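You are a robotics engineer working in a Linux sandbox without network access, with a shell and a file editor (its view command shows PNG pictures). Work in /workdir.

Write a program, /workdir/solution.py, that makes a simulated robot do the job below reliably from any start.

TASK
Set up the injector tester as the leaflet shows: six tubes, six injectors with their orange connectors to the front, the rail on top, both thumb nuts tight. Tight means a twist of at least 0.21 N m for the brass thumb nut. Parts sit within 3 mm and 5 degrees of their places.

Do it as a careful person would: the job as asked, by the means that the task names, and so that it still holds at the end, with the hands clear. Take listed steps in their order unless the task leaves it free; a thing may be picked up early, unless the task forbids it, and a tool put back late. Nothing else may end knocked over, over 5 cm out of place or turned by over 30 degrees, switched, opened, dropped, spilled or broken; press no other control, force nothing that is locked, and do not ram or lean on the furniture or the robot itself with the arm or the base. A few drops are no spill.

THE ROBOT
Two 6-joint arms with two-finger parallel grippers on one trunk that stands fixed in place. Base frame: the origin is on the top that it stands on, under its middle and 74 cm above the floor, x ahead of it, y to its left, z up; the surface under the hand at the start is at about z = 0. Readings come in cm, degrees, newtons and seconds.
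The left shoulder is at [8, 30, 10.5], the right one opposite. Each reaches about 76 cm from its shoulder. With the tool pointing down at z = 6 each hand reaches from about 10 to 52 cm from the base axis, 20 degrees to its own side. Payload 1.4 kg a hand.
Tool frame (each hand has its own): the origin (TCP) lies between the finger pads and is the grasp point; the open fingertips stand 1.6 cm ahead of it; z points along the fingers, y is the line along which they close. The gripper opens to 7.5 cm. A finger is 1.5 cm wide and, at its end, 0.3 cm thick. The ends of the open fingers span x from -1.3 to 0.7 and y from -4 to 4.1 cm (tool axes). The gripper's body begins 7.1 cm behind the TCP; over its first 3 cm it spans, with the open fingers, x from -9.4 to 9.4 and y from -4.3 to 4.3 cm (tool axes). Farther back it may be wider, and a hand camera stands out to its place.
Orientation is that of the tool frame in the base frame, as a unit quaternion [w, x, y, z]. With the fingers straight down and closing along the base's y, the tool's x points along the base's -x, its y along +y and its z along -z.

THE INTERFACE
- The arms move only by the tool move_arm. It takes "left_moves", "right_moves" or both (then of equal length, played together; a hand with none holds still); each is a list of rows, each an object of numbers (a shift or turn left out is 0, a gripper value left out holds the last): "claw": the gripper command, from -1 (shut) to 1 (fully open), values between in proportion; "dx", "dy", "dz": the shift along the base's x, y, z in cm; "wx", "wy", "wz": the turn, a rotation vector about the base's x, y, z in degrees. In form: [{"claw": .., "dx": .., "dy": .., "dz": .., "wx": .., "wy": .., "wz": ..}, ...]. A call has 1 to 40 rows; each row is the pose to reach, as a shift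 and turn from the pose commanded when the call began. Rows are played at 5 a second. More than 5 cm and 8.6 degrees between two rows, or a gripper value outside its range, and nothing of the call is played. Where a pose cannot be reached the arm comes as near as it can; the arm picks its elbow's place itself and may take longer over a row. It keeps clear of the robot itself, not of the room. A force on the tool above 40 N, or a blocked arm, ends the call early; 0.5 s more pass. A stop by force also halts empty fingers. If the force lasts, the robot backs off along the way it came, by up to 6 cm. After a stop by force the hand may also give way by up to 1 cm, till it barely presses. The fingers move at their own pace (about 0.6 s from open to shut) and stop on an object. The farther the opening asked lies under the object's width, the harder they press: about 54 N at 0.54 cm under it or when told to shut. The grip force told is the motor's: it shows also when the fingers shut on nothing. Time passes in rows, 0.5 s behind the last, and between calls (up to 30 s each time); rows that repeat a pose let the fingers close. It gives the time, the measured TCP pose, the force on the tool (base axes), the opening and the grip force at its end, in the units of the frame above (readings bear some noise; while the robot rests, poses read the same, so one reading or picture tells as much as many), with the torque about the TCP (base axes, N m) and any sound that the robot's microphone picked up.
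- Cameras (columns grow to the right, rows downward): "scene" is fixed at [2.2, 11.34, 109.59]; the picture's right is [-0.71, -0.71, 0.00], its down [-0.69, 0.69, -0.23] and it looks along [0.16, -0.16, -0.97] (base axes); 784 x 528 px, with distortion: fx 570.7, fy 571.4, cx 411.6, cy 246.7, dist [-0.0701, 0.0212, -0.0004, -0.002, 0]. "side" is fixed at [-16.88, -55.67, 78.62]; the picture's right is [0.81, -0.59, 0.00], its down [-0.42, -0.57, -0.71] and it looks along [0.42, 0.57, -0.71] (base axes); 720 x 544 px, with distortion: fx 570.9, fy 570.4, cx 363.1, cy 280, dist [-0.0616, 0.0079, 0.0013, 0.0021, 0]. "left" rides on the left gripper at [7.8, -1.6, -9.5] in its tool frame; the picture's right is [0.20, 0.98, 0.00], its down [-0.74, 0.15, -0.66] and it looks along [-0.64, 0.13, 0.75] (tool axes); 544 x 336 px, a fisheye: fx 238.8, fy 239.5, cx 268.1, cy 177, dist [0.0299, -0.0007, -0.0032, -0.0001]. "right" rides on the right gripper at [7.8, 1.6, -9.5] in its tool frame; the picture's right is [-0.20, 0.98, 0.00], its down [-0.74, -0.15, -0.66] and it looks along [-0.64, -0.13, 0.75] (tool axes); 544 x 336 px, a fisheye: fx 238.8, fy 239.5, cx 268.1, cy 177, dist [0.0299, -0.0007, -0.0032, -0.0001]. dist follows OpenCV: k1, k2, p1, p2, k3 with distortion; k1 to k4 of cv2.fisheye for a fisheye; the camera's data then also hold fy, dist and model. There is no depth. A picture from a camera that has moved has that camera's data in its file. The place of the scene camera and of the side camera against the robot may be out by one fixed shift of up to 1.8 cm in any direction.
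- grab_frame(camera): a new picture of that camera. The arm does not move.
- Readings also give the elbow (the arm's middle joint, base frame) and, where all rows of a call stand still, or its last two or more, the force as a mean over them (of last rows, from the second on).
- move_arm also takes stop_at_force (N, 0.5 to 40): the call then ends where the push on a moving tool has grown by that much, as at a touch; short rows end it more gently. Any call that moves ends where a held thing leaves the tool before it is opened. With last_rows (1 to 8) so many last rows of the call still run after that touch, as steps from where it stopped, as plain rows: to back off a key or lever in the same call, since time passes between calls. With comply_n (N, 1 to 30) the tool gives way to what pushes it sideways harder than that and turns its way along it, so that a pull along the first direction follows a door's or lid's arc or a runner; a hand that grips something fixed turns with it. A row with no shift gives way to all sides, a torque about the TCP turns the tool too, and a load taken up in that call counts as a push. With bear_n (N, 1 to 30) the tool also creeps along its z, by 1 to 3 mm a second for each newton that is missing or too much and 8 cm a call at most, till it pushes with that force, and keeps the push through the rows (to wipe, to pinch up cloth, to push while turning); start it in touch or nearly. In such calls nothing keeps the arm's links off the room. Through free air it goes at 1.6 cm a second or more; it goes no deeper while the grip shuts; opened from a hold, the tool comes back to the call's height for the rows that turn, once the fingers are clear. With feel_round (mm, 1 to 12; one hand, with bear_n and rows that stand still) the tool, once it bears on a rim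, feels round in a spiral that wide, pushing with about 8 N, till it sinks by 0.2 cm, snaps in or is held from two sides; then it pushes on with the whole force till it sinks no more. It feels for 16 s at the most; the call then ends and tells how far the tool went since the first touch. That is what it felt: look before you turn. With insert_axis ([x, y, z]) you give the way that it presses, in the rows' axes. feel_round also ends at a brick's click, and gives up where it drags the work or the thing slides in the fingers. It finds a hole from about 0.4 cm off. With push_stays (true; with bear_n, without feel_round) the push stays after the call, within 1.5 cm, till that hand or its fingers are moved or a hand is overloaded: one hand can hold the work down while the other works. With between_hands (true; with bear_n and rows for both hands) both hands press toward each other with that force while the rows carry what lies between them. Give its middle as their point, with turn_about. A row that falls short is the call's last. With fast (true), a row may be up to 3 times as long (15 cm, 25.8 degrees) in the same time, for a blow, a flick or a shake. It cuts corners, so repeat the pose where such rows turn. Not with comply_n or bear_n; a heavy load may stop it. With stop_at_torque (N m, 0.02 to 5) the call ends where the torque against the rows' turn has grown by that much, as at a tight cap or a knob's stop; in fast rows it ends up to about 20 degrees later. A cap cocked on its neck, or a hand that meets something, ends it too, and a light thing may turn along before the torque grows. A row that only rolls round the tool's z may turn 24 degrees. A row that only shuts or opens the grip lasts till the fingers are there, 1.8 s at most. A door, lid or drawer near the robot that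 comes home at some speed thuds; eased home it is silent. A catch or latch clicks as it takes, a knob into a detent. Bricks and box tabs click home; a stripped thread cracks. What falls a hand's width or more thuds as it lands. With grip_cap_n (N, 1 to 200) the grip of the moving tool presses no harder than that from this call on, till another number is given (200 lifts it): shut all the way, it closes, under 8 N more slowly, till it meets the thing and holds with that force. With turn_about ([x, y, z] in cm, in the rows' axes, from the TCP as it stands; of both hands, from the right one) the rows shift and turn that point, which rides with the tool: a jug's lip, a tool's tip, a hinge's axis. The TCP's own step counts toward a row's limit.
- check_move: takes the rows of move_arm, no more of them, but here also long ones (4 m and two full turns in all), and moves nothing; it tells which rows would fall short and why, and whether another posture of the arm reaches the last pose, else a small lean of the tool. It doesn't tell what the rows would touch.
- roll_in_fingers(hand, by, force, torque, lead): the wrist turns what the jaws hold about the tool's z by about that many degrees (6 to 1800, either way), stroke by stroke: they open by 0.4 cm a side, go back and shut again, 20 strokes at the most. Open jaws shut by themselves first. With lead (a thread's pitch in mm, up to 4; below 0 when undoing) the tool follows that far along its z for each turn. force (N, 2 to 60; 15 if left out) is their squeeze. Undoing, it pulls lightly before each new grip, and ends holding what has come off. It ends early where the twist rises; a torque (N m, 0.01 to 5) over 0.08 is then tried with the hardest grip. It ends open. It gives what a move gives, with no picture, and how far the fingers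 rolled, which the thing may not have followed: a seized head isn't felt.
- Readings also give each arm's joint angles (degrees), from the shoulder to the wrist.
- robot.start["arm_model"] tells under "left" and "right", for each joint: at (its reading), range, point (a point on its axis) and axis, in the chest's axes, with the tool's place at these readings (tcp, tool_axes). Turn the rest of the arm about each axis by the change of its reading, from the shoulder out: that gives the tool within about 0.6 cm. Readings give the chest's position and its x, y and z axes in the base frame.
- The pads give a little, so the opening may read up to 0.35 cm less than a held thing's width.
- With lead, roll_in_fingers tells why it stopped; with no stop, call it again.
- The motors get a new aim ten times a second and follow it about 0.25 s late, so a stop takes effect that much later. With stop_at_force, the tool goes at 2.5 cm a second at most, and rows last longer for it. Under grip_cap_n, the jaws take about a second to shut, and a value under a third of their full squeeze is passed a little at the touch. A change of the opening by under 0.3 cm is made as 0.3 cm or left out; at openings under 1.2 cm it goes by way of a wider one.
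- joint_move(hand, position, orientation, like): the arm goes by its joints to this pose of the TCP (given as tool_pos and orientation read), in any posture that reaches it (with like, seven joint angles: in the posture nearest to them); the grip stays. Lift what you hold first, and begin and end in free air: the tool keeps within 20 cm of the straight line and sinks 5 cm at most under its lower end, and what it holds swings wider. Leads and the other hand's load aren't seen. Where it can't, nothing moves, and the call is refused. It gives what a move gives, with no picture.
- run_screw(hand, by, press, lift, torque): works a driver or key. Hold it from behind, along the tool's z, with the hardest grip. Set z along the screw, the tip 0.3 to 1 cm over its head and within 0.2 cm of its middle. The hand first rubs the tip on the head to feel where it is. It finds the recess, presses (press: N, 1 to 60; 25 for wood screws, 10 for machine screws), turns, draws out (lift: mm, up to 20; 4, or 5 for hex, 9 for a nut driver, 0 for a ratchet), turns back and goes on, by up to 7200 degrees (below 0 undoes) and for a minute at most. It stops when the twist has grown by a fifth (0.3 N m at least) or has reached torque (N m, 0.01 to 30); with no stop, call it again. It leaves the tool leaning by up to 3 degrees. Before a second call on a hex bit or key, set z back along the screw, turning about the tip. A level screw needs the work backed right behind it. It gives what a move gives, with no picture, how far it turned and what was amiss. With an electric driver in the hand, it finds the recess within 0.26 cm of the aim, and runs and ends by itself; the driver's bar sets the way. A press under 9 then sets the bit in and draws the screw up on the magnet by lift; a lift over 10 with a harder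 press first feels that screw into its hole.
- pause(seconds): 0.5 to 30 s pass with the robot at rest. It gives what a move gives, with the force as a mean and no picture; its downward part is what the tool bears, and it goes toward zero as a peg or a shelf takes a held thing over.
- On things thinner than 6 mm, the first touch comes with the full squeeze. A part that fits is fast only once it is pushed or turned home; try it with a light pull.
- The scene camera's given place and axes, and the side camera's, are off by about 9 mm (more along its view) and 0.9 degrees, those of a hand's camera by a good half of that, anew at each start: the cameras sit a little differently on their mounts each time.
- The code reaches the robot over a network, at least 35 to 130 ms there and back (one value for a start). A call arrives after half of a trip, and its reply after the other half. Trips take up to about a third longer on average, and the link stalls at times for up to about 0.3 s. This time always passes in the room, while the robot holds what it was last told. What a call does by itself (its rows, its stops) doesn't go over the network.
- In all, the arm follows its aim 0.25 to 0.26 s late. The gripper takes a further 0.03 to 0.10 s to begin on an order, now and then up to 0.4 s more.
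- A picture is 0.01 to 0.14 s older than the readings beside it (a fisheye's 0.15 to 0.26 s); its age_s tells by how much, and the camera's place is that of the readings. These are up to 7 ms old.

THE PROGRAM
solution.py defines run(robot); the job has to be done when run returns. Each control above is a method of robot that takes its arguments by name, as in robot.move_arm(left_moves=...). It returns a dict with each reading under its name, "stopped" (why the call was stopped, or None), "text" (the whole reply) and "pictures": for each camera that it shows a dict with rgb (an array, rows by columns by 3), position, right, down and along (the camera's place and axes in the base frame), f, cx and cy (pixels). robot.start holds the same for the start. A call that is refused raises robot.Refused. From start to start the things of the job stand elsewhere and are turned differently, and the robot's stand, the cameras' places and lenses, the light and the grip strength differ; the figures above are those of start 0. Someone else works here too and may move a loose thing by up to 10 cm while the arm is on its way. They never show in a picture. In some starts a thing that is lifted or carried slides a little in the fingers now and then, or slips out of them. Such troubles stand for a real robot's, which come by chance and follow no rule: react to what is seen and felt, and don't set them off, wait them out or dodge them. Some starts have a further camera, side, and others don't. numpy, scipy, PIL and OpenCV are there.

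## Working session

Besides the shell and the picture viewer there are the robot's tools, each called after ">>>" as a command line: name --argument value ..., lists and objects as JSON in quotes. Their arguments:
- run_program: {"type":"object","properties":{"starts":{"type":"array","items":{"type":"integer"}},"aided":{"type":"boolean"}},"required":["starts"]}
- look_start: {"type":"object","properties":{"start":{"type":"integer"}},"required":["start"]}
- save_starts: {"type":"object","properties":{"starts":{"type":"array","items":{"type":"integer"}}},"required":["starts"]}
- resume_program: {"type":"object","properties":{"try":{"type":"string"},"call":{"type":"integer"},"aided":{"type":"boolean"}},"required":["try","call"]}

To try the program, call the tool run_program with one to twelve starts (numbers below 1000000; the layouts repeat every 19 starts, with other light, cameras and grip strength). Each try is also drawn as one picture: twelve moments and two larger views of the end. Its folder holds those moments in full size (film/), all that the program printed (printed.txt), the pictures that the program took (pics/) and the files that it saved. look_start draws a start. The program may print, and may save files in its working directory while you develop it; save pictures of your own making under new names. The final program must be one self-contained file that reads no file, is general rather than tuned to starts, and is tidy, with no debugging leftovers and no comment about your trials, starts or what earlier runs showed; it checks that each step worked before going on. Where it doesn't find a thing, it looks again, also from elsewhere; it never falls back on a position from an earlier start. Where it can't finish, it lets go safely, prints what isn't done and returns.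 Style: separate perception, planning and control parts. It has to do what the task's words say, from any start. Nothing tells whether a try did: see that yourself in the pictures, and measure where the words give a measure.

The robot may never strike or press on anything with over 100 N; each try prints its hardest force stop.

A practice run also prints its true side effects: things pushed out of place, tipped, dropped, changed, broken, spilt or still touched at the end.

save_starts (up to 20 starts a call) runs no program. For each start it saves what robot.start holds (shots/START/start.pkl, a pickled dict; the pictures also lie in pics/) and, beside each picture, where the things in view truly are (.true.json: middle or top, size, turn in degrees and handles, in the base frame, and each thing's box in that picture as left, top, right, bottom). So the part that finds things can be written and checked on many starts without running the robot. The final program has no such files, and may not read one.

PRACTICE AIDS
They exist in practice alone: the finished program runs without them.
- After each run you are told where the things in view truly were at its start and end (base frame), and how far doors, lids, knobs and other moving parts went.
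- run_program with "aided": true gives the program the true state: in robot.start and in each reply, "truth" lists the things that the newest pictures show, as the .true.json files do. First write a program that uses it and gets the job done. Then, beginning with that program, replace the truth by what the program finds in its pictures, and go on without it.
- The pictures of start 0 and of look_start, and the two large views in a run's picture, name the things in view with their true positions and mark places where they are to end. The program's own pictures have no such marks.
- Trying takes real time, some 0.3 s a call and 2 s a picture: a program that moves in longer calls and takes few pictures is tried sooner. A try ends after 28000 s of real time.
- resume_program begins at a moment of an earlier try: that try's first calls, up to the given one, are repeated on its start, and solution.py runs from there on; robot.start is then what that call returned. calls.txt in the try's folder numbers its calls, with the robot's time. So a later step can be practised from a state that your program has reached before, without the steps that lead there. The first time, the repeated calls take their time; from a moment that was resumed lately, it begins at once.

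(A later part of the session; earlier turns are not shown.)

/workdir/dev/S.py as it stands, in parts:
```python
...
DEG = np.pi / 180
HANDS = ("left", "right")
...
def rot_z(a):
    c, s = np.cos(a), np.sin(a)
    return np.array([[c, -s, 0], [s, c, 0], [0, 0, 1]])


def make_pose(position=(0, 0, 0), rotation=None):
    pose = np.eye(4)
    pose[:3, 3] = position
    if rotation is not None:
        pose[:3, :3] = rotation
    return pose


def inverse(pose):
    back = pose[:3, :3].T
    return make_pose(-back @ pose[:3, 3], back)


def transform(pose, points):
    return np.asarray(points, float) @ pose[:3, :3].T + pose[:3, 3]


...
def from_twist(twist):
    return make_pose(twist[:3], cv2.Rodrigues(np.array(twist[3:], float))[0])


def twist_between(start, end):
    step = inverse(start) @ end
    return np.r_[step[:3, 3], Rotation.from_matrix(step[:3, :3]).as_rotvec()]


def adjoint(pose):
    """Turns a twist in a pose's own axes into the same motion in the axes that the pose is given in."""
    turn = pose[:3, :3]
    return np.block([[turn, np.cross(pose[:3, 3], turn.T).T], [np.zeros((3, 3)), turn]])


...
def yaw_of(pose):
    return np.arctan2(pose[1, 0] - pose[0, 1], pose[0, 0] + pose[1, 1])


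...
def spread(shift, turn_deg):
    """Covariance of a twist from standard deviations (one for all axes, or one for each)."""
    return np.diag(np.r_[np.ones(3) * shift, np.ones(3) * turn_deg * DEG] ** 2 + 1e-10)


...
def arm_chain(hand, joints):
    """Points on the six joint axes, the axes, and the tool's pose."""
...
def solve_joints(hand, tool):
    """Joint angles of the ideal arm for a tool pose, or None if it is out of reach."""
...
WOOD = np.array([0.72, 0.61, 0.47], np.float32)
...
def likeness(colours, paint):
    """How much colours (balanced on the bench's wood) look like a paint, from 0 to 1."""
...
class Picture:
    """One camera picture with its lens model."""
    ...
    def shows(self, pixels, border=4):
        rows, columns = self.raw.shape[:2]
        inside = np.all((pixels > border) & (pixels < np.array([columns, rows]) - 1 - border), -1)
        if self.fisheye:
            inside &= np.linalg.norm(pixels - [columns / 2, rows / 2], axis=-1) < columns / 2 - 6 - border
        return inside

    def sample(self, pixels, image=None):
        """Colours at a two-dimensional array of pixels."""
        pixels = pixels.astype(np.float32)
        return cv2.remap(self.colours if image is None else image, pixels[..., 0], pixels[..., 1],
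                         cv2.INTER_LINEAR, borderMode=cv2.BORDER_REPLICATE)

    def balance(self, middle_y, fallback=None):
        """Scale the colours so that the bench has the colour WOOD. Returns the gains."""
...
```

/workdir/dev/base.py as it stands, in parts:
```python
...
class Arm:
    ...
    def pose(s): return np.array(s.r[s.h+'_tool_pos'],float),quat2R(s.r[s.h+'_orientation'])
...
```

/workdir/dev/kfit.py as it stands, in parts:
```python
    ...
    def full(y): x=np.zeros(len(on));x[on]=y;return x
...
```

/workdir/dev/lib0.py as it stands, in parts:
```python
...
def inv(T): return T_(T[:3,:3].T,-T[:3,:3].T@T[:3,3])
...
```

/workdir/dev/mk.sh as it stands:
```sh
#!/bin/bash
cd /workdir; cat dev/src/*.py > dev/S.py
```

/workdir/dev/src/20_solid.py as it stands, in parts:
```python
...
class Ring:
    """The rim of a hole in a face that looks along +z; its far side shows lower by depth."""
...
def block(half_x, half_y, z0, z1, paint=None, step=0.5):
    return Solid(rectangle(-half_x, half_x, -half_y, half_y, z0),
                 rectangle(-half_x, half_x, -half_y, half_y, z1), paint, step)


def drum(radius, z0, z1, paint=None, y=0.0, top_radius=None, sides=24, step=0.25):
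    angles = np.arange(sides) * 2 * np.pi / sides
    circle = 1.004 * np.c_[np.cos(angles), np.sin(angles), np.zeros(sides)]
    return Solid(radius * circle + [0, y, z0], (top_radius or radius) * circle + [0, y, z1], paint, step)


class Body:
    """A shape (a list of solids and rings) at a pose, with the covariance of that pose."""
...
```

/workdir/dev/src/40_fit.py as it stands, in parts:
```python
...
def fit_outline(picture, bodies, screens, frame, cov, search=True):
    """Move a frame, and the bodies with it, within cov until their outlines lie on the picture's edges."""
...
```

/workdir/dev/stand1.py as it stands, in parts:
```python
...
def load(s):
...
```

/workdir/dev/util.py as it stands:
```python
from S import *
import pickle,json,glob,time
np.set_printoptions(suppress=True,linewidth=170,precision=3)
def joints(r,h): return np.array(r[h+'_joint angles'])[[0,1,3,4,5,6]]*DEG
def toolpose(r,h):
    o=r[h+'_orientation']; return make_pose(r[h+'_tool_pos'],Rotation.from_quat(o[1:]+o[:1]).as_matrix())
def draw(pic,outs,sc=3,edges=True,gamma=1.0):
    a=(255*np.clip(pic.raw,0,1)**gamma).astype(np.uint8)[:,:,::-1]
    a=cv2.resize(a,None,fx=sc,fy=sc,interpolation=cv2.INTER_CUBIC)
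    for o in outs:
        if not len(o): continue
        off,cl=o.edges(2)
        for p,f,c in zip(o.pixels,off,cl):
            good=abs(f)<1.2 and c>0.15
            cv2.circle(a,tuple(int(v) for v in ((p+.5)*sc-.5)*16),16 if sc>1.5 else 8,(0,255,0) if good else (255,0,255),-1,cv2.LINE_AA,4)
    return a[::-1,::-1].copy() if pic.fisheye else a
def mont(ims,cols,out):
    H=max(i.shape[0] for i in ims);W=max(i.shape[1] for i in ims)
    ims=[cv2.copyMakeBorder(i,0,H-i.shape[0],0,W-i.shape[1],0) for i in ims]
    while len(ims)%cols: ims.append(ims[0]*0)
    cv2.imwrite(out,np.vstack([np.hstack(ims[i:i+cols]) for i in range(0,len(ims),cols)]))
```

>>> run_program --starts '[0]' --aided true

```text
start 0: the program ran to its end; ended at 63 s after 62 calls; force stops 0; side effects: none; picture: runs/004_start0/film.png
truly, at the start (base frame, cm): measuring tube middle [25.7, 26.5, 5.0], turned 5.0 degrees; fuel injector middle [19.3, -30.2, 4.0], turned -70.0 degrees; measuring tube middle [18.5, 27.0, 5.0], turned -117.0 degrees; fuel injector middle [21.0, -34.9, 4.0], turned -70.0 degrees; measuring tube middle [22.3, 40.7, 5.0], turned -124.0 degrees; fuel injector middle [22.7, -39.6, 4.0], turned -70.0 degrees; measuring tube middle [32.1, 26.5, 5.0], turned -86.0 degrees; fuel injector middle [25.5, -28.0, 4.0], turned -70.0 degrees; measuring tube middle [33.2, 33.7, 5.0], turned 93.0 degrees; fuel injector middle [27.1, -32.7, 4.0], turned -70.0 degrees; measuring tube middle [40.5, 34.3, 5.0], turned -102.0 degrees; fuel injector middle [28.8, -37.4, 4.0], turned -70.0 degrees; red fuel rail middle [46.9, 0.4, 2.1], turned -108.0 degrees; brass thumb nut middle [46.9, 28.0, 1.0], turned 69.0 degrees; brass thumb nut middle [49.8, -22.9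, 1.0], turned -113.0 degrees; injector holder middle [24.6, -33.7, 1.1], turned -70.0 degrees
truly, at the end (base frame, cm): measuring tube middle [25.7, 26.5, 5.0], turned 5.0 degrees; fuel injector middle [19.3, -30.2, 4.0], turned -70.0 degrees; measuring tube middle [18.5, 27.0, 5.0], turned -117.0 degrees; fuel injector middle [21.0, -34.9, 4.0], turned -70.0 degrees; measuring tube middle [22.3, 40.7, 5.0], turned -124.0 degrees; fuel injector middle [22.7, -39.6, 4.0], turned -70.0 degrees; measuring tube middle [32.1, 26.5, 5.0], turned -86.0 degrees; fuel injector middle [25.5, -28.0, 4.0], turned -70.0 degrees; measuring tube middle [33.2, 33.7, 5.0], turned 93.0 degrees; fuel injector middle [27.1, -32.7, 4.0], turned -70.0 degrees; measuring tube middle [40.5, 34.3, 5.0], turned -102.0 degrees; fuel injector middle [28.8, -37.4, 4.0], turned -70.0 degrees; red fuel rail middle [46.9, 0.4, 2.1], turned -108.0 degrees; brass thumb nut middle [46.9, 28.0, 1.0], turned 69.0 degrees; brass thumb nut middle [49.8, -22.9, 1.0], turned -113.0 degrees; injector holder middle [24.6, -33.7, 1.1], turned -70.0 degrees
use [0.03 0.11 0.02] [0.5, -1.2, 1.4] [0.03, 0.0, -0.02]
 left cmd [20.   5.   3.5] err [0.04 0.07 0.  ] [ 0.1 -0.3  0.1] F [-0.6, -0.7, 1.3] w 7.51 
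  pause [ 0.03  0.08 -0.01] [-0.6, -0.1, 2.2] [0.05, -0.03, 0.04]
 left cmd [20.    5.    3.25] err [0.05 0.02 0.04] [ 0.1 -0.2  0. ] F [0.0, -0.4, 2.3] w 7.51 
 left cmd [20.  5.  3.] err [0.01 0.11 0.08] [ 0.1 -0.2  0.1] F [-0.2, -0.4, 0.2] w 7.51 
 left cmd [20.    5.    2.75] err [-0.04  0.11  0.11] [ 0.1 -0.2  0. ] F [-0.9, 0.6, 0.7] w 7.51 
 left cmd [20.   5.   2.5] err [0.02 0.03 0.1 ] [ 0.1 -0.2  0. ] F [-0.2, -0.5, 1.1] w 7.51 
 left cmd [20.    5.    2.25] err [0.01 0.09 0.11] [ 0.1 -0.2  0. ] F [-1.5, 0.0, 0.5] w 7.51 
 left cmd [20.  5.  2.] err [-0.02  0.15  0.04] [ 0.2 -0.1  0. ] F [0.5, -1.4, 1.4] w 7.51 
 left cmd [20.    5.    1.75] err [-0.01  0.09  0.16] [ 0.1 -0.2  0. ] F [0.1, -0.1, 1.3] w 7.51 
 left cmd [20.   5.   1.5] err [0.05 0.11 0.25] [ 0.1 -0.2  0. ] F [-1.4, -1.9, 7.7] w 7.48 
 left cmd [20.    5.    1.25] err [-0.03  0.13  0.44] [ 0.1 -0.3  0. ] F [0.1, -2.1, 16.0] w 7.48 
 left cmd [20.  5.  1.] err [-0.02  0.15  0.64] [ 0.2 -0.3  0. ] F [-1.6, -1.1, 22.0] w 7.48 
 left cmd [20.    5.    0.75] err [-0.07  0.24  0.76] [ 0.5 -0.2 -0.1] F [-3.9, -1.1, 25.9] w 7.48 
  pause [-0.07  0.24  0.76] [-3.6, -0.3, 26.4] [0.59, -0.69, 0.08]
  pause [-0.07  0.24  0.76] [-3.2, -0.8, 26.5] [0.57, -0.67, 0.11]
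  pause [-0.07  0.24  0.76] [-3.0, -1.5, 26.3] [0.55, -0.67, 0.08]
 left cmd [20.  5.  4.] err [ 0.12 -0.01 -0.04] [-0.  -0.2  0. ] F [-1.8, 0.7, -2.7] w 7.51 
  pause [ 0.1  -0.03 -0.02] [1.1, -1.4, -0.8] [0.0, -0.07, 0.0]
 left cmd [20.  5.  0.] err [0.03 0.05 1.79] [ 0.  -0.1  0. ] F [-0.2, 0.7, 0.5] w 7.51 stopped in row 14 (left hand): the force on the tool changed by as much as was asked; the commanded pose now lies on the row's line, as far along as the tool got
time_s: 59.4
left_tool_pos: [20.03, 5.05, 1.79]
left_orientation: [0.08, 0.421, 0.903, -0.036]
left_wrist_force: [-0.2, 0.7, 0.5]
left_wrist_torque: [0.0, -0.07, 0.04]
left_gripper_width: 7.51
left_grasp_force: 0.0
left_joint angles: [60.3, 8.2, 0.0, 119.9, 42.0, 92.0, 10.1]
left_elbow: [8.88, 25.0, 36.58]
right_tool_pos: [39.86, -29.78, 13.77]
right_orientation: [0.002, 0.004, 1.0, 0.002]
right_w
  pause [0.03 0.05 1.79] [-1.0, 1.0, 0.9] [-0.01, -0.1, 0.01]
 left cmd [20.03  5.05  4.79] err [ 0.02  0.   -0.17] [ 0.2 -0.2 -0.1] F [-0.5, 0.3, -1.9] w 7.51 
  pause [ 0.03 -0.01 -0.16] [-0.7, 0.6, -1.4] [0.01, -0.02, -0.02]
```

```bash
cd /workdir; cat runs/004_start0/printed.txt | sed 's/ left cmd//; s/ w 7.*//; s/  */ /g' | head -62
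```

```text
 [40. 30. 28.] err [-0.12 0.1 -0.17] [-0. 0.6 0.1] F [0.4, -0.5, -1.7]
 [20. 5. 28.] err [-0.12 0.11 -0.1 ] [ 0.1 0.4 -0.4] F [-0.8, 2.5, -4.4]
 [20. 5. 14.] err [0.02 0.13 0.12] [ 0.1 -0.3 0.1] F [-0.5, 0.0, 1.8]
 pause [0.02 0.14 0.11] [-0.9, -0.4, 1.3] [0.06, -0.02, 0.01]
 pause [0. 0.12 0.09] [0.0, 0.4, 0.2] [0.03, -0.02, 0.06]
 pause [0. 0.13 0.08] [-0.4, 1.2, -0.1] [0.03, -0.01, 0.05]
 pause [0. 0.13 0.08] [-0.1, 0.8, 0.4] [0.06, 0.01, 0.05]
 [20.05 5. 14. ] err [-0.05 0.13 0.08] [ 0.1 -0.2 0.1] F [-0.6, 1.4, 0.6]
 [20.1 5. 14. ] err [-0.01 0.14 0.03] [ 0.3 -0.1 0.1] F [-1.1, 0.5, 0.0]
 [20.15 5. 14. ] err [-0.06 0.13 0.03] [ 0.3 -0.1 0.1] F [-1.6, 1.1, 0.6]
 [20.2 5. 14. ] err [-0.1 0.13 0.03] [ 0.3 -0.1 0.1] F [-1.4, 0.7, -0.4]
 [20.25 5. 14. ] err [-0.1 0.1 0.04] [ 0.2 -0.1 0.1] F [-2.1, 2.0, -1.7]
 [20.2 5. 14. ] err [-0.04 0.1 0.04] [ 0.2 -0.1 0.1] F [-2.2, 1.2, -1.5]
 [20.15 5. 14. ] err [-0.02 0.09 0.04] [ 0.1 -0.2 0. ] F [-1.4, 1.5, -1.5]
 [20.1 5. 14. ] err [0.01 0.09 0.02] [ 0.2 -0.2 -0.1] F [0.8, -0.7, 0.8]
 [20.05 5. 14. ] err [0.03 0.09 0.01] [ 0.2 -0.1 -0.1] F [1.6, -1.3, 1.3]
 [20. 5. 14.] err [0.03 0.09 0. ] [ 0.3 -0.1 -0.1] F [1.3, -2.0, 2.0]
 pause [0.03 0.09 0. ] [1.2, -1.5, 1.4] [0.02, -0.04, 0.03]
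 [20. 5.05 14. ] err [0.03 0.04 0. ] [ 0.3 -0.1 -0.1] F [1.6, -1.7, 1.8]
 [20. 5.1 14. ] err [ 0.06 0.09 -0.04] [ 0.3 -0.1 -0.1] F [1.2, -2.7, 1.8]
 [20. 5.15 14. ] err [ 0.06 0.04 -0.04] [ 0.3 -0.1 -0.1] F [1.9, -2.3, 1.3]
 [20. 5.2 14. ] err [ 0.05 0.06 -0.04] [ 0.3 -0. 0. ] F [0.8, -3.2, 1.5]
 [20. 5.25 14. ] err [ 0.05 0.12 -0.02] [ 0.3 -0. 0. ] F [1.4, -2.5, 1.6]
 [20. 5.2 14. ] err [ 0.05 0.17 -0.02] [ 0.3 -0. 0. ] F [0.3, -2.5, 1.3]
 [20. 5.15 14. ] err [ 0.03 0.21 -0.02] [ 0.3 -0. 0. ] F [0.0, -1.0, 1.3]
 [20. 5.1 14. ] err [ 0.02 0.16 -0.01] [ 0.2 -0.2 -0.1] F [-0.8, -0.5, 0.0]
 [20. 5.05 14. ] err [ 0.01 0.19 -0.01] [ 0.2 -0.2 -0.1] F [-0.4, 2.2, -1.3]
 [20. 5. 14.] err [0.01 0.11 0. ] [ 0.1 -0.2 -0.1] F [-0.6, 2.7, -1.2]
 pause [0.01 0.1 0.01] [-1.3, 1.4, -1.6] [0.02, 0.0, 0.01]
 [20. 5. 14.05] err [ 0.02 0.1 -0.04] [ 0.1 -0.2 -0.1] F [-1.1, 2.8, -2.1]
 [20. 5. 14.1] err [0.08 0. 0.02] [-0. -0.3 -0.1] F [-0.3, 2.2, -1.2]
 [20. 5. 14.15] err [ 0.08 0. -0.02] [-0. -0.3 -0.1] F [-1.9, 2.6, -1.5]
 [20. 5. 14.2] err [ 0.12 -0.01 0.01] [-0.2 -0.3 -0.1] F [-1.1, 1.2, -1.6]
 [20. 5. 14.25] err [ 0.11 0. -0.04] [-0.2 -0.3 -0.1] F [-0.5, -0.2, 0.2]
 [20. 5. 14.2] err [0.11 0. 0.01] [-0.2 -0.3 -0.1] F [-0.4, -0.1, -0.2]
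 [20. 5. 14.15] err [0.05 0.01 0.03] [-0.2 -0.3 -0.1] F [1.0, -0.1, 1.1]
 [20. 5. 14.1] err [0.04 0.01 0.07] [-0. -0.3 -0.1] F [0.6, -0.9, 0.1]
 [20. 5. 14.05] err [0.08 0.04 0.1 ] [-0. -0.3 -0.1] F [0.2, -0.2, 0.8]
 [20. 5. 14.] err [0.08 0.05 0.14] [-0. -0.3 -0.1] F [0.7, -0.8, 1.1]
 pause [0.03 0.11 0.02] [0.5, -1.2, 1.4] [0.03, 0.0, -0.02]
 [20. 5. 3.5] err [0.04 0.07 0. ] [ 0.1 -0.3 0.1] F [-0.6, -0.7, 1.3]
 pause [ 0.03 0.08 -0.01] [-0.6, -0.1, 2.2] [0.05, -0.03, 0.04]
 [20. 5. 3.25] err [0.05 0.02 0.04] [ 0.1 -0.2 0. ] F [0.0, -0.4, 2.3]
 [20. 5. 3.] err [0.01 0.11 0.08] [ 0.1 -0.2 0.1] F [-0.2, -0.4, 0.2]
 [20. 5. 2.75] err [-0.04 0.11 0.11] [ 0.1 -0.2 0. ] F [-0.9, 0.6, 0.7]
 [20. 5. 2.5] err [0.02 0.03 0.1 ] [ 0.1 -0.2 0. ] F [-0.2, -0.5, 1.1]
 [20. 5. 2.25] err [0.01 0.09 0.11] [ 0.1 -0.2 0. ] F [-1.5, 0.0, 0.5]
 [20. 5. 2.] err [-0.02 0.15 0.04] [ 0.2 -0.1 0. ] F [0.5, -1.4, 1.4]
 [20. 5. 1.75] err [-0.01 0.09 0.16] [ 0.1 -0.2 0. ] F [0.1, -0.1, 1.3]
 [20. 5. 1.5] err [0.05 0.11 0.25] [ 0.1 -0.2 0. ] F [-1.4, -1.9, 7.7]
 [20. 5. 1.25] err [-0.03 0.13 0.44] [ 0.1 -0.3 0. ] F [0.1, -2.1, 16.0]
 [20. 5. 1.] err [-0.02 0.15 0.64] [ 0.2 -0.3 0. ] F [-1.6, -1.1, 22.0]
 [20. 5. 0.75] err [-0.07 0.24 0.76] [ 0.5 -0.2 -0.1] F [-3.9, -1.1, 25.9]
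 pause [-0.07 0.24 0.76] [-3.6, -0.3, 26.4] [0.59, -0.69, 0.08]
 pause [-0.07 0.24 0.76] [-3.2, -0.8, 26.5] [0.57, -0.67, 0.11]
 pause [-0.07 0.24 0.76] [-3.0, -1.5, 26.3] [0.55, -0.67, 0.08]
 [20. 5. 4.] err [ 0.12 -0.01 -0.04] [-0. -0.2 0. ] F [-1.8, 0.7, -2.7]
 pause [ 0.1 -0.03 -0.02] [1.1, -1.4, -0.8] [0.0, -0.07, 0.0]
 [20. 5. 0.] err [0.03 0.05 1.79] [ 0. -0.1 0. ] F [-0.2, 0.7, 0.5]
time_s: 59.4
left_tool_pos: [20.03, 5.05, 1.79]
left_orientation: [0.08, 0.421, 0.903, -0.036]
```

```bash
cd /workdir
cat > dev/src/26_things.py <<'E'
# The stand's frame lies under its middle on the bench; x points to its back, y along it to the left.
HOLE_Y = 4.6 * (2.5 - np.arange(6))
STUD_Y = (15.2, -15.2)
FLOOR_Z = 1.95
PLATE_Z = 6.65
STUD_TOP = 20.43

STAND = [block(4.97, 19.48, 0, 0.36, "slate"), block(3.88, 16.94, 0.36, FLOOR_Z, "blue"),
         block(2.66, 17.01, 2.55, 2.6, "steel"), block(2.74, 17.02, PLATE_Z - 0.03, PLATE_Z, "steel"),
         *[drum(0.38, PLATE_Z, STUD_TOP, "any", y, sides=12, step=0.4) for y in STUD_Y],
         *[Ring([0, y, z], 1.57, "any", 0.2) for y in HOLE_Y for z in (2.6, PLATE_Z)]]


E
cat > dev/src/50_calib.py <<'E'
# ======================================================================================
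# Perception: calibration of the arms against the stand
# ======================================================================================

def gravity_torques(points, axes, tool):
    """About how hard the arm's own weight turns each joint, in N m."""
    centres = np.vstack([(points[1:4] + points[2:5]) / 2, transform(tool, [[-4.4, 0, -14], [-4, 0, -8.5]])])
    weights = -0.0981 * np.array([1.3, 1.0, 0.5, 0.4, 0.7])
    levers = centres[None] - points[:, None]
    moments = (levers[..., 1] * axes[:, None, 0] - levers[..., 0] * axes[:, None, 1]) * weights
    return np.triu(moments, -1).sum(1)


class Calibration:
    """Where the stand is, and where each tool truly is for given joint readings.

    The unknowns are the stand's x, y and yaw and, for each arm, the joints' offsets, their
    sag under load and a small twist of the tool. Every sighting of the stand refines them.
    """

    SAG = DEG * np.array([0, 0.06, 0.3, 0.3, 0.7, 0])
    TOOL_NOISE = spread(0.08, 0.2)

    def __init__(self, stand):
        arm_mean = np.r_[np.zeros(6), self.SAG, np.zeros(6)]
        arm_spread = np.r_[DEG * np.array([1.5, 1.5, 2, 3, 2, 3]), 0.3 * self.SAG + 1e-6,
                           0.12, 0.12, 0.12, 0.25 * DEG, 0.25 * DEG, 1e-6]
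        self.prior = np.r_[stand[:2, 3], yaw_of(stand), arm_mean, arm_mean]
        self.precision = np.diag(np.r_[2, 2, 2 * DEG, arm_spread, arm_spread] ** -2.0)
        self.values, self.cov = self.prior.copy(), np.linalg.inv(self.precision)
        self.sightings = []

    @property
    def stand(self):
        return make_pose([self.values[0], self.values[1], 0], rot_z(self.values[2]))

    @staticmethod
    def _columns(hand):
        first = 3 + 18 * HANDS.index(hand)
        return slice(first, first + 18)

    def _chain(self, hand, joints, torques=None):
        offsets, sag, twist = self.values[self._columns(hand)].reshape(3, 6)
        if torques is None:
            torques = gravity_torques(*arm_chain(hand, joints))
        points, axes, tool = arm_chain(hand, joints + offsets + sag * torques)
        return points, axes, tool @ from_twist(twist)

    def tool(self, hand, joints):
        """The tool's true pose at these joint readings."""
        return self._chain(hand, joints)[2]

    def joints(self, hand, tool):
        """The joint readings at which the tool truly has this pose, or None."""
        offsets, sag, twist = self.values[self._columns(hand)].reshape(3, 6)
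        true = solve_joints(hand, tool @ inverse(from_twist(twist)))
        if true is None:
            return None
        return true - offsets - sag * gravity_torques(*arm_chain(hand, true - offsets))

    def _linearised(self, hand, joints, torques):
        """The tool's pose in the stand's frame, and its twist for each unknown."""
        points, axes, tool = self._chain(hand, joints, torques)
        by_joint = np.c_[np.cross(axes, tool[:3, 3] - points) @ tool[:3, :3], axes @ tool[:3, :3]].T
        rates = np.zeros((6, len(self.values)))
        rates[:, :3] = -adjoint(inverse(tool) @ self.stand)[:, [0, 1, 5]]
        rates[:, self._columns(hand)] = np.c_[by_joint, by_joint * torques, np.eye(6)]
        return inverse(self.stand) @ tool, rates

    def uncertainty(self, hand, joints):
        """Covariance of the tool's twist against the stand."""
        rates = self._linearised(hand, joints, gravity_torques(*arm_chain(hand, joints)))[1]
        return rates @ self.cov @ rates.T + self.TOOL_NOISE

    def add(self, hand, joints, tool_in_stand, information):
        """Take in where a picture showed the tool in the stand's frame."""
        weight = np.linalg.inv(np.linalg.inv(information + 1e-3 * np.eye(6)) + self.TOOL_NOISE)
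        self.sightings.append((hand, joints, gravity_torques(*arm_chain(hand, joints)), tool_in_stand, weight))
        for robust in (False, True, True):
            normal, pull = self.precision.copy(), self.precision @ (self.prior - self.values)
            for hand, joints, torques, seen, weight in self.sightings:
                expected, rates = self._linearised(hand, joints, torques)
                miss = twist_between(expected, seen)
                weight = weight / (1 + robust * (miss @ weight @ miss) / 15)
                normal += rates.T @ weight @ rates
                pull += rates.T @ weight @ miss
            self.cov = np.linalg.inv(normal)
            self.values = self.values + self.cov @ pull


E
cat > dev/src/55_survey.py <<'E'
# ======================================================================================
# Perception: searching the whole bench
# ======================================================================================

class TopView:
    """A picture redrawn as seen from straight above, true to scale at one height."""

    CELL = 0.25
    CORNER = np.array([0.0, -90.0])
    SIZE = (320, 720)

    def __init__(self, picture, height):
        self.places = self.CORNER + self.CELL * np.moveaxis(np.indices(self.SIZE), 0, -1)
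        pixels = picture.pixels(np.dstack([self.places, np.full(self.SIZE, float(height))]))
        self.colours = np.where(picture.shows(pixels, 0)[..., None], picture.sample(pixels), WOOD)

    def paint(self, paint):
        return likeness(self.colours, paint).astype(np.float32)

    def mean(self, image, inside, radius):
        """Mean of the image over a figure around each cell; inside(x, y) draws the figure."""
        half = int(radius / self.CELL)
        figure = inside(*(self.CELL * (np.indices((2 * half + 1,) * 2) - half))).astype(np.float32)
        return cv2.filter2D(image, -1, figure / figure.sum())

    def ring_mean(self, image, inner, outer):
        return self.mean(image, lambda x, y: (np.hypot(x, y) >= inner) & (np.hypot(x, y) <= outer), outer)

    def box_mean(self, image, yaw, half_x, half_y, band=None):
        """Mean over a turned rectangle or, with band, over a frame that wide around it."""
        def inside(x, y):
            c, s = np.cos(yaw), np.sin(yaw)
            beyond = np.maximum(np.abs(c * x + s * y) - half_x, np.abs(c * y - s * x) - half_y)
            return beyond <= 0 if band is None else (beyond > 0) & (beyond <= band)
        return self.mean(image, inside, np.hypot(half_x, half_y) + 1.5 * (band or 0))

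    def peaks(self, score, least, apart, most):
        """Places and scores of the highest peaks."""
        score, found = score.copy(), []
        while len(found) < most and score.max() > least:
            cell = np.unravel_index(score.argmax(), score.shape)
            found.append((self.places[cell], score[cell]))
            score[np.linalg.norm(self.places - self.places[cell], axis=-1) < apart] = least
        return found

    def best_poses(self, score_at, yaws, least, most):
        """The poses on the bench at which score_at(yaw) peaks, best first."""
        found = [(score, make_pose([*place, 0], rot_z(yaw)))
                 for yaw in yaws for place, score in self.peaks(score_at(yaw), least, 10, 1)]
        return [pose for _, pose in sorted(found, key=lambda item: -item[0])[:most]]


def on_bench(shift, turn_deg):
    """Covariance of a thing that stands on the bench."""
    return spread(np.array([shift, shift, 0.03]), np.array([0.05, 0.05, turn_deg]))


def fit_body(picture, shape, pose, cov, screens=(), search=True):
    return fit_outline(picture, [Body(shape, pose)], screens, pose, cov, search)


def best_match(picture, shape, guesses, cov, least, screens=()):
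    """The best fit of a shape from several guesses of its pose, or None."""
    matches = [fit_body(picture, shape, pose, cov, screens) for pose in guesses]
    return max((m for m in matches if m.quality >= least), key=lambda m: m.quality, default=None)


def find_stand(picture):
    view = TopView(picture, 1.0)
    slate, blue = view.paint("slate"), view.paint("blue")

    def score(yaw):
        edge = view.box_mean(slate, yaw, 5, 19.5) - view.box_mean(slate, yaw, 5.5, 20, 1.5)
        return edge + np.minimum(3 * view.box_mean(blue, yaw, 4, 17), 0.15)

    guesses = view.best_poses(score, DEG * np.arange(-45, 46, 3), 0.45, 3)
    return best_match(picture, STAND, guesses, spread(np.array([0.6, 0.6, 1.5]), np.array([1, 1, 2])), 0.45)


E
dev/mk.sh; cat > dev/t_stand.py <<'E'
from util import *
o={}
for s in range(19):
    d=pickle.load(open(f'shots/{s}/start.pkl','rb'));p=Picture(d['pictures']['scene']);g=p.balance(0);t=time.time();m=find_stand(p)
    print(s,g.round(2),m and (m.pose[:3,3].round(1),round(yaw_of(m.pose)/DEG),float(round(m.quality,2))),round(time.time()-t,1))
    o[s]=m and m.pose
pickle.dump(o,open('dev/stands.pkl','wb'))
E
python3 dev/t_stand.py
```

```text
0 [1.06 1.04 1.03] (array([30.4, -0.2, -0. ]), 1, 0.83) 1.4
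1 [0.98 0.95 0.87] (array([32.8,  3.8, -0.6]), 0, 0.88) 1.4
2 [1.3  1.24 1.18] (array([32., -5., -0.]), 0, 0.83) 1.4
3 [1.21 1.14 1.09] (array([33.5,  6.6, -0.7]), -1, 0.9) 1.3
4 [1.11 1.03 0.94] (array([33.6, -4.3, -1. ]), 0, 0.88) 1.3
5 [1.2  1.19 1.16] (array([31.3, -4.6, -0.1]), 1, 0.9) 1.3
6 [1.4  1.33 1.2 ] (array([32.7,  5. , -0.2]), 1, 0.89) 1.4
7 [1.15 1.09 1.02] (array([30.8,  5.3, -0.2]), 0, 0.75) 1.4
8 [1.23 1.21 1.15] (array([31. , -1.9,  1.9]), 0, 0.89) 1.3
9 [1.13 1.   0.93] (array([31.5, 24.7,  1.9]), 0, 0.93) 1.3
10 [1.22 1.15 1.16] (array([31. , -3.4,  1.1]), -1, 0.84) 1.3
11 [1.17 1.13 1.03] (array([30.5, -5.6,  0.3]), 0, 0.7) 1.3
12 [1.03 0.98 0.92] (array([29.8,  4.3,  0. ]), 1, 0.71) 1.3
13 [1.39 1.34 1.34] (array([18.7, -4.2,  1.1]), -1, 0.71) 1.4
14 [1.09 1.04 0.97] (array([ 31.7, -25.1,   1.4]), 0, 0.63) 1.4
15 [1.11 1.08 1.05] (array([33.6,  6.4,  1.1]), 0, 0.88) 1.4
16 [1.42 1.35 1.3 ] (array([29.6, -4. , -0.6]), 0, 0.81) 1.4
17 [1.31 1.25 1.18] (array([32.1, -4. ,  0.2]), 0, 0.72) 1.5
18 [1.23 1.18 1.17] (array([26. , 28.9,  1.1]), 0, 0.68) 1.4
```

```bash
cd /workdir; ls; ls dev dev/src; wc -l dev/src/*; cat dev/mk.sh
```

```text
dev
pics
runs
shots
solution.py
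start0
v
dev:
S.py
ba0.py
ba1.py
base.py
cam.py
fing.pkl
fing.py
fing2.py
geo.py
k.py
kfit.py
kfit2.py
kin.py
kin0.py
lay.py
lib0.py
mk.sh
mont.py
ortho.py
p1.py
p2.py
p3.py
show0.py
src
stand1.pkl
stand1.py
stand2.pkl
stand2.py
stands.pkl
t_stand.py
util.py
z1.py

dev/src:
00_head.py
10_kin.py
20_solid.py
25_models.py
26_things.py
30_picture.py
40_fit.py
50_calib.py
55_survey.py
  101 dev/src/00_head.py
   67 dev/src/10_kin.py
  108 dev/src/20_solid.py
   19 dev/src/25_models.py
   13 dev/src/26_things.py
   96 dev/src/30_picture.py
  138 dev/src/40_fit.py
   90 dev/src/50_calib.py
   79 dev/src/55_survey.py
  711 total
#!/bin/bash
cd /workdir; cat dev/src/*.py > dev/S.py
```

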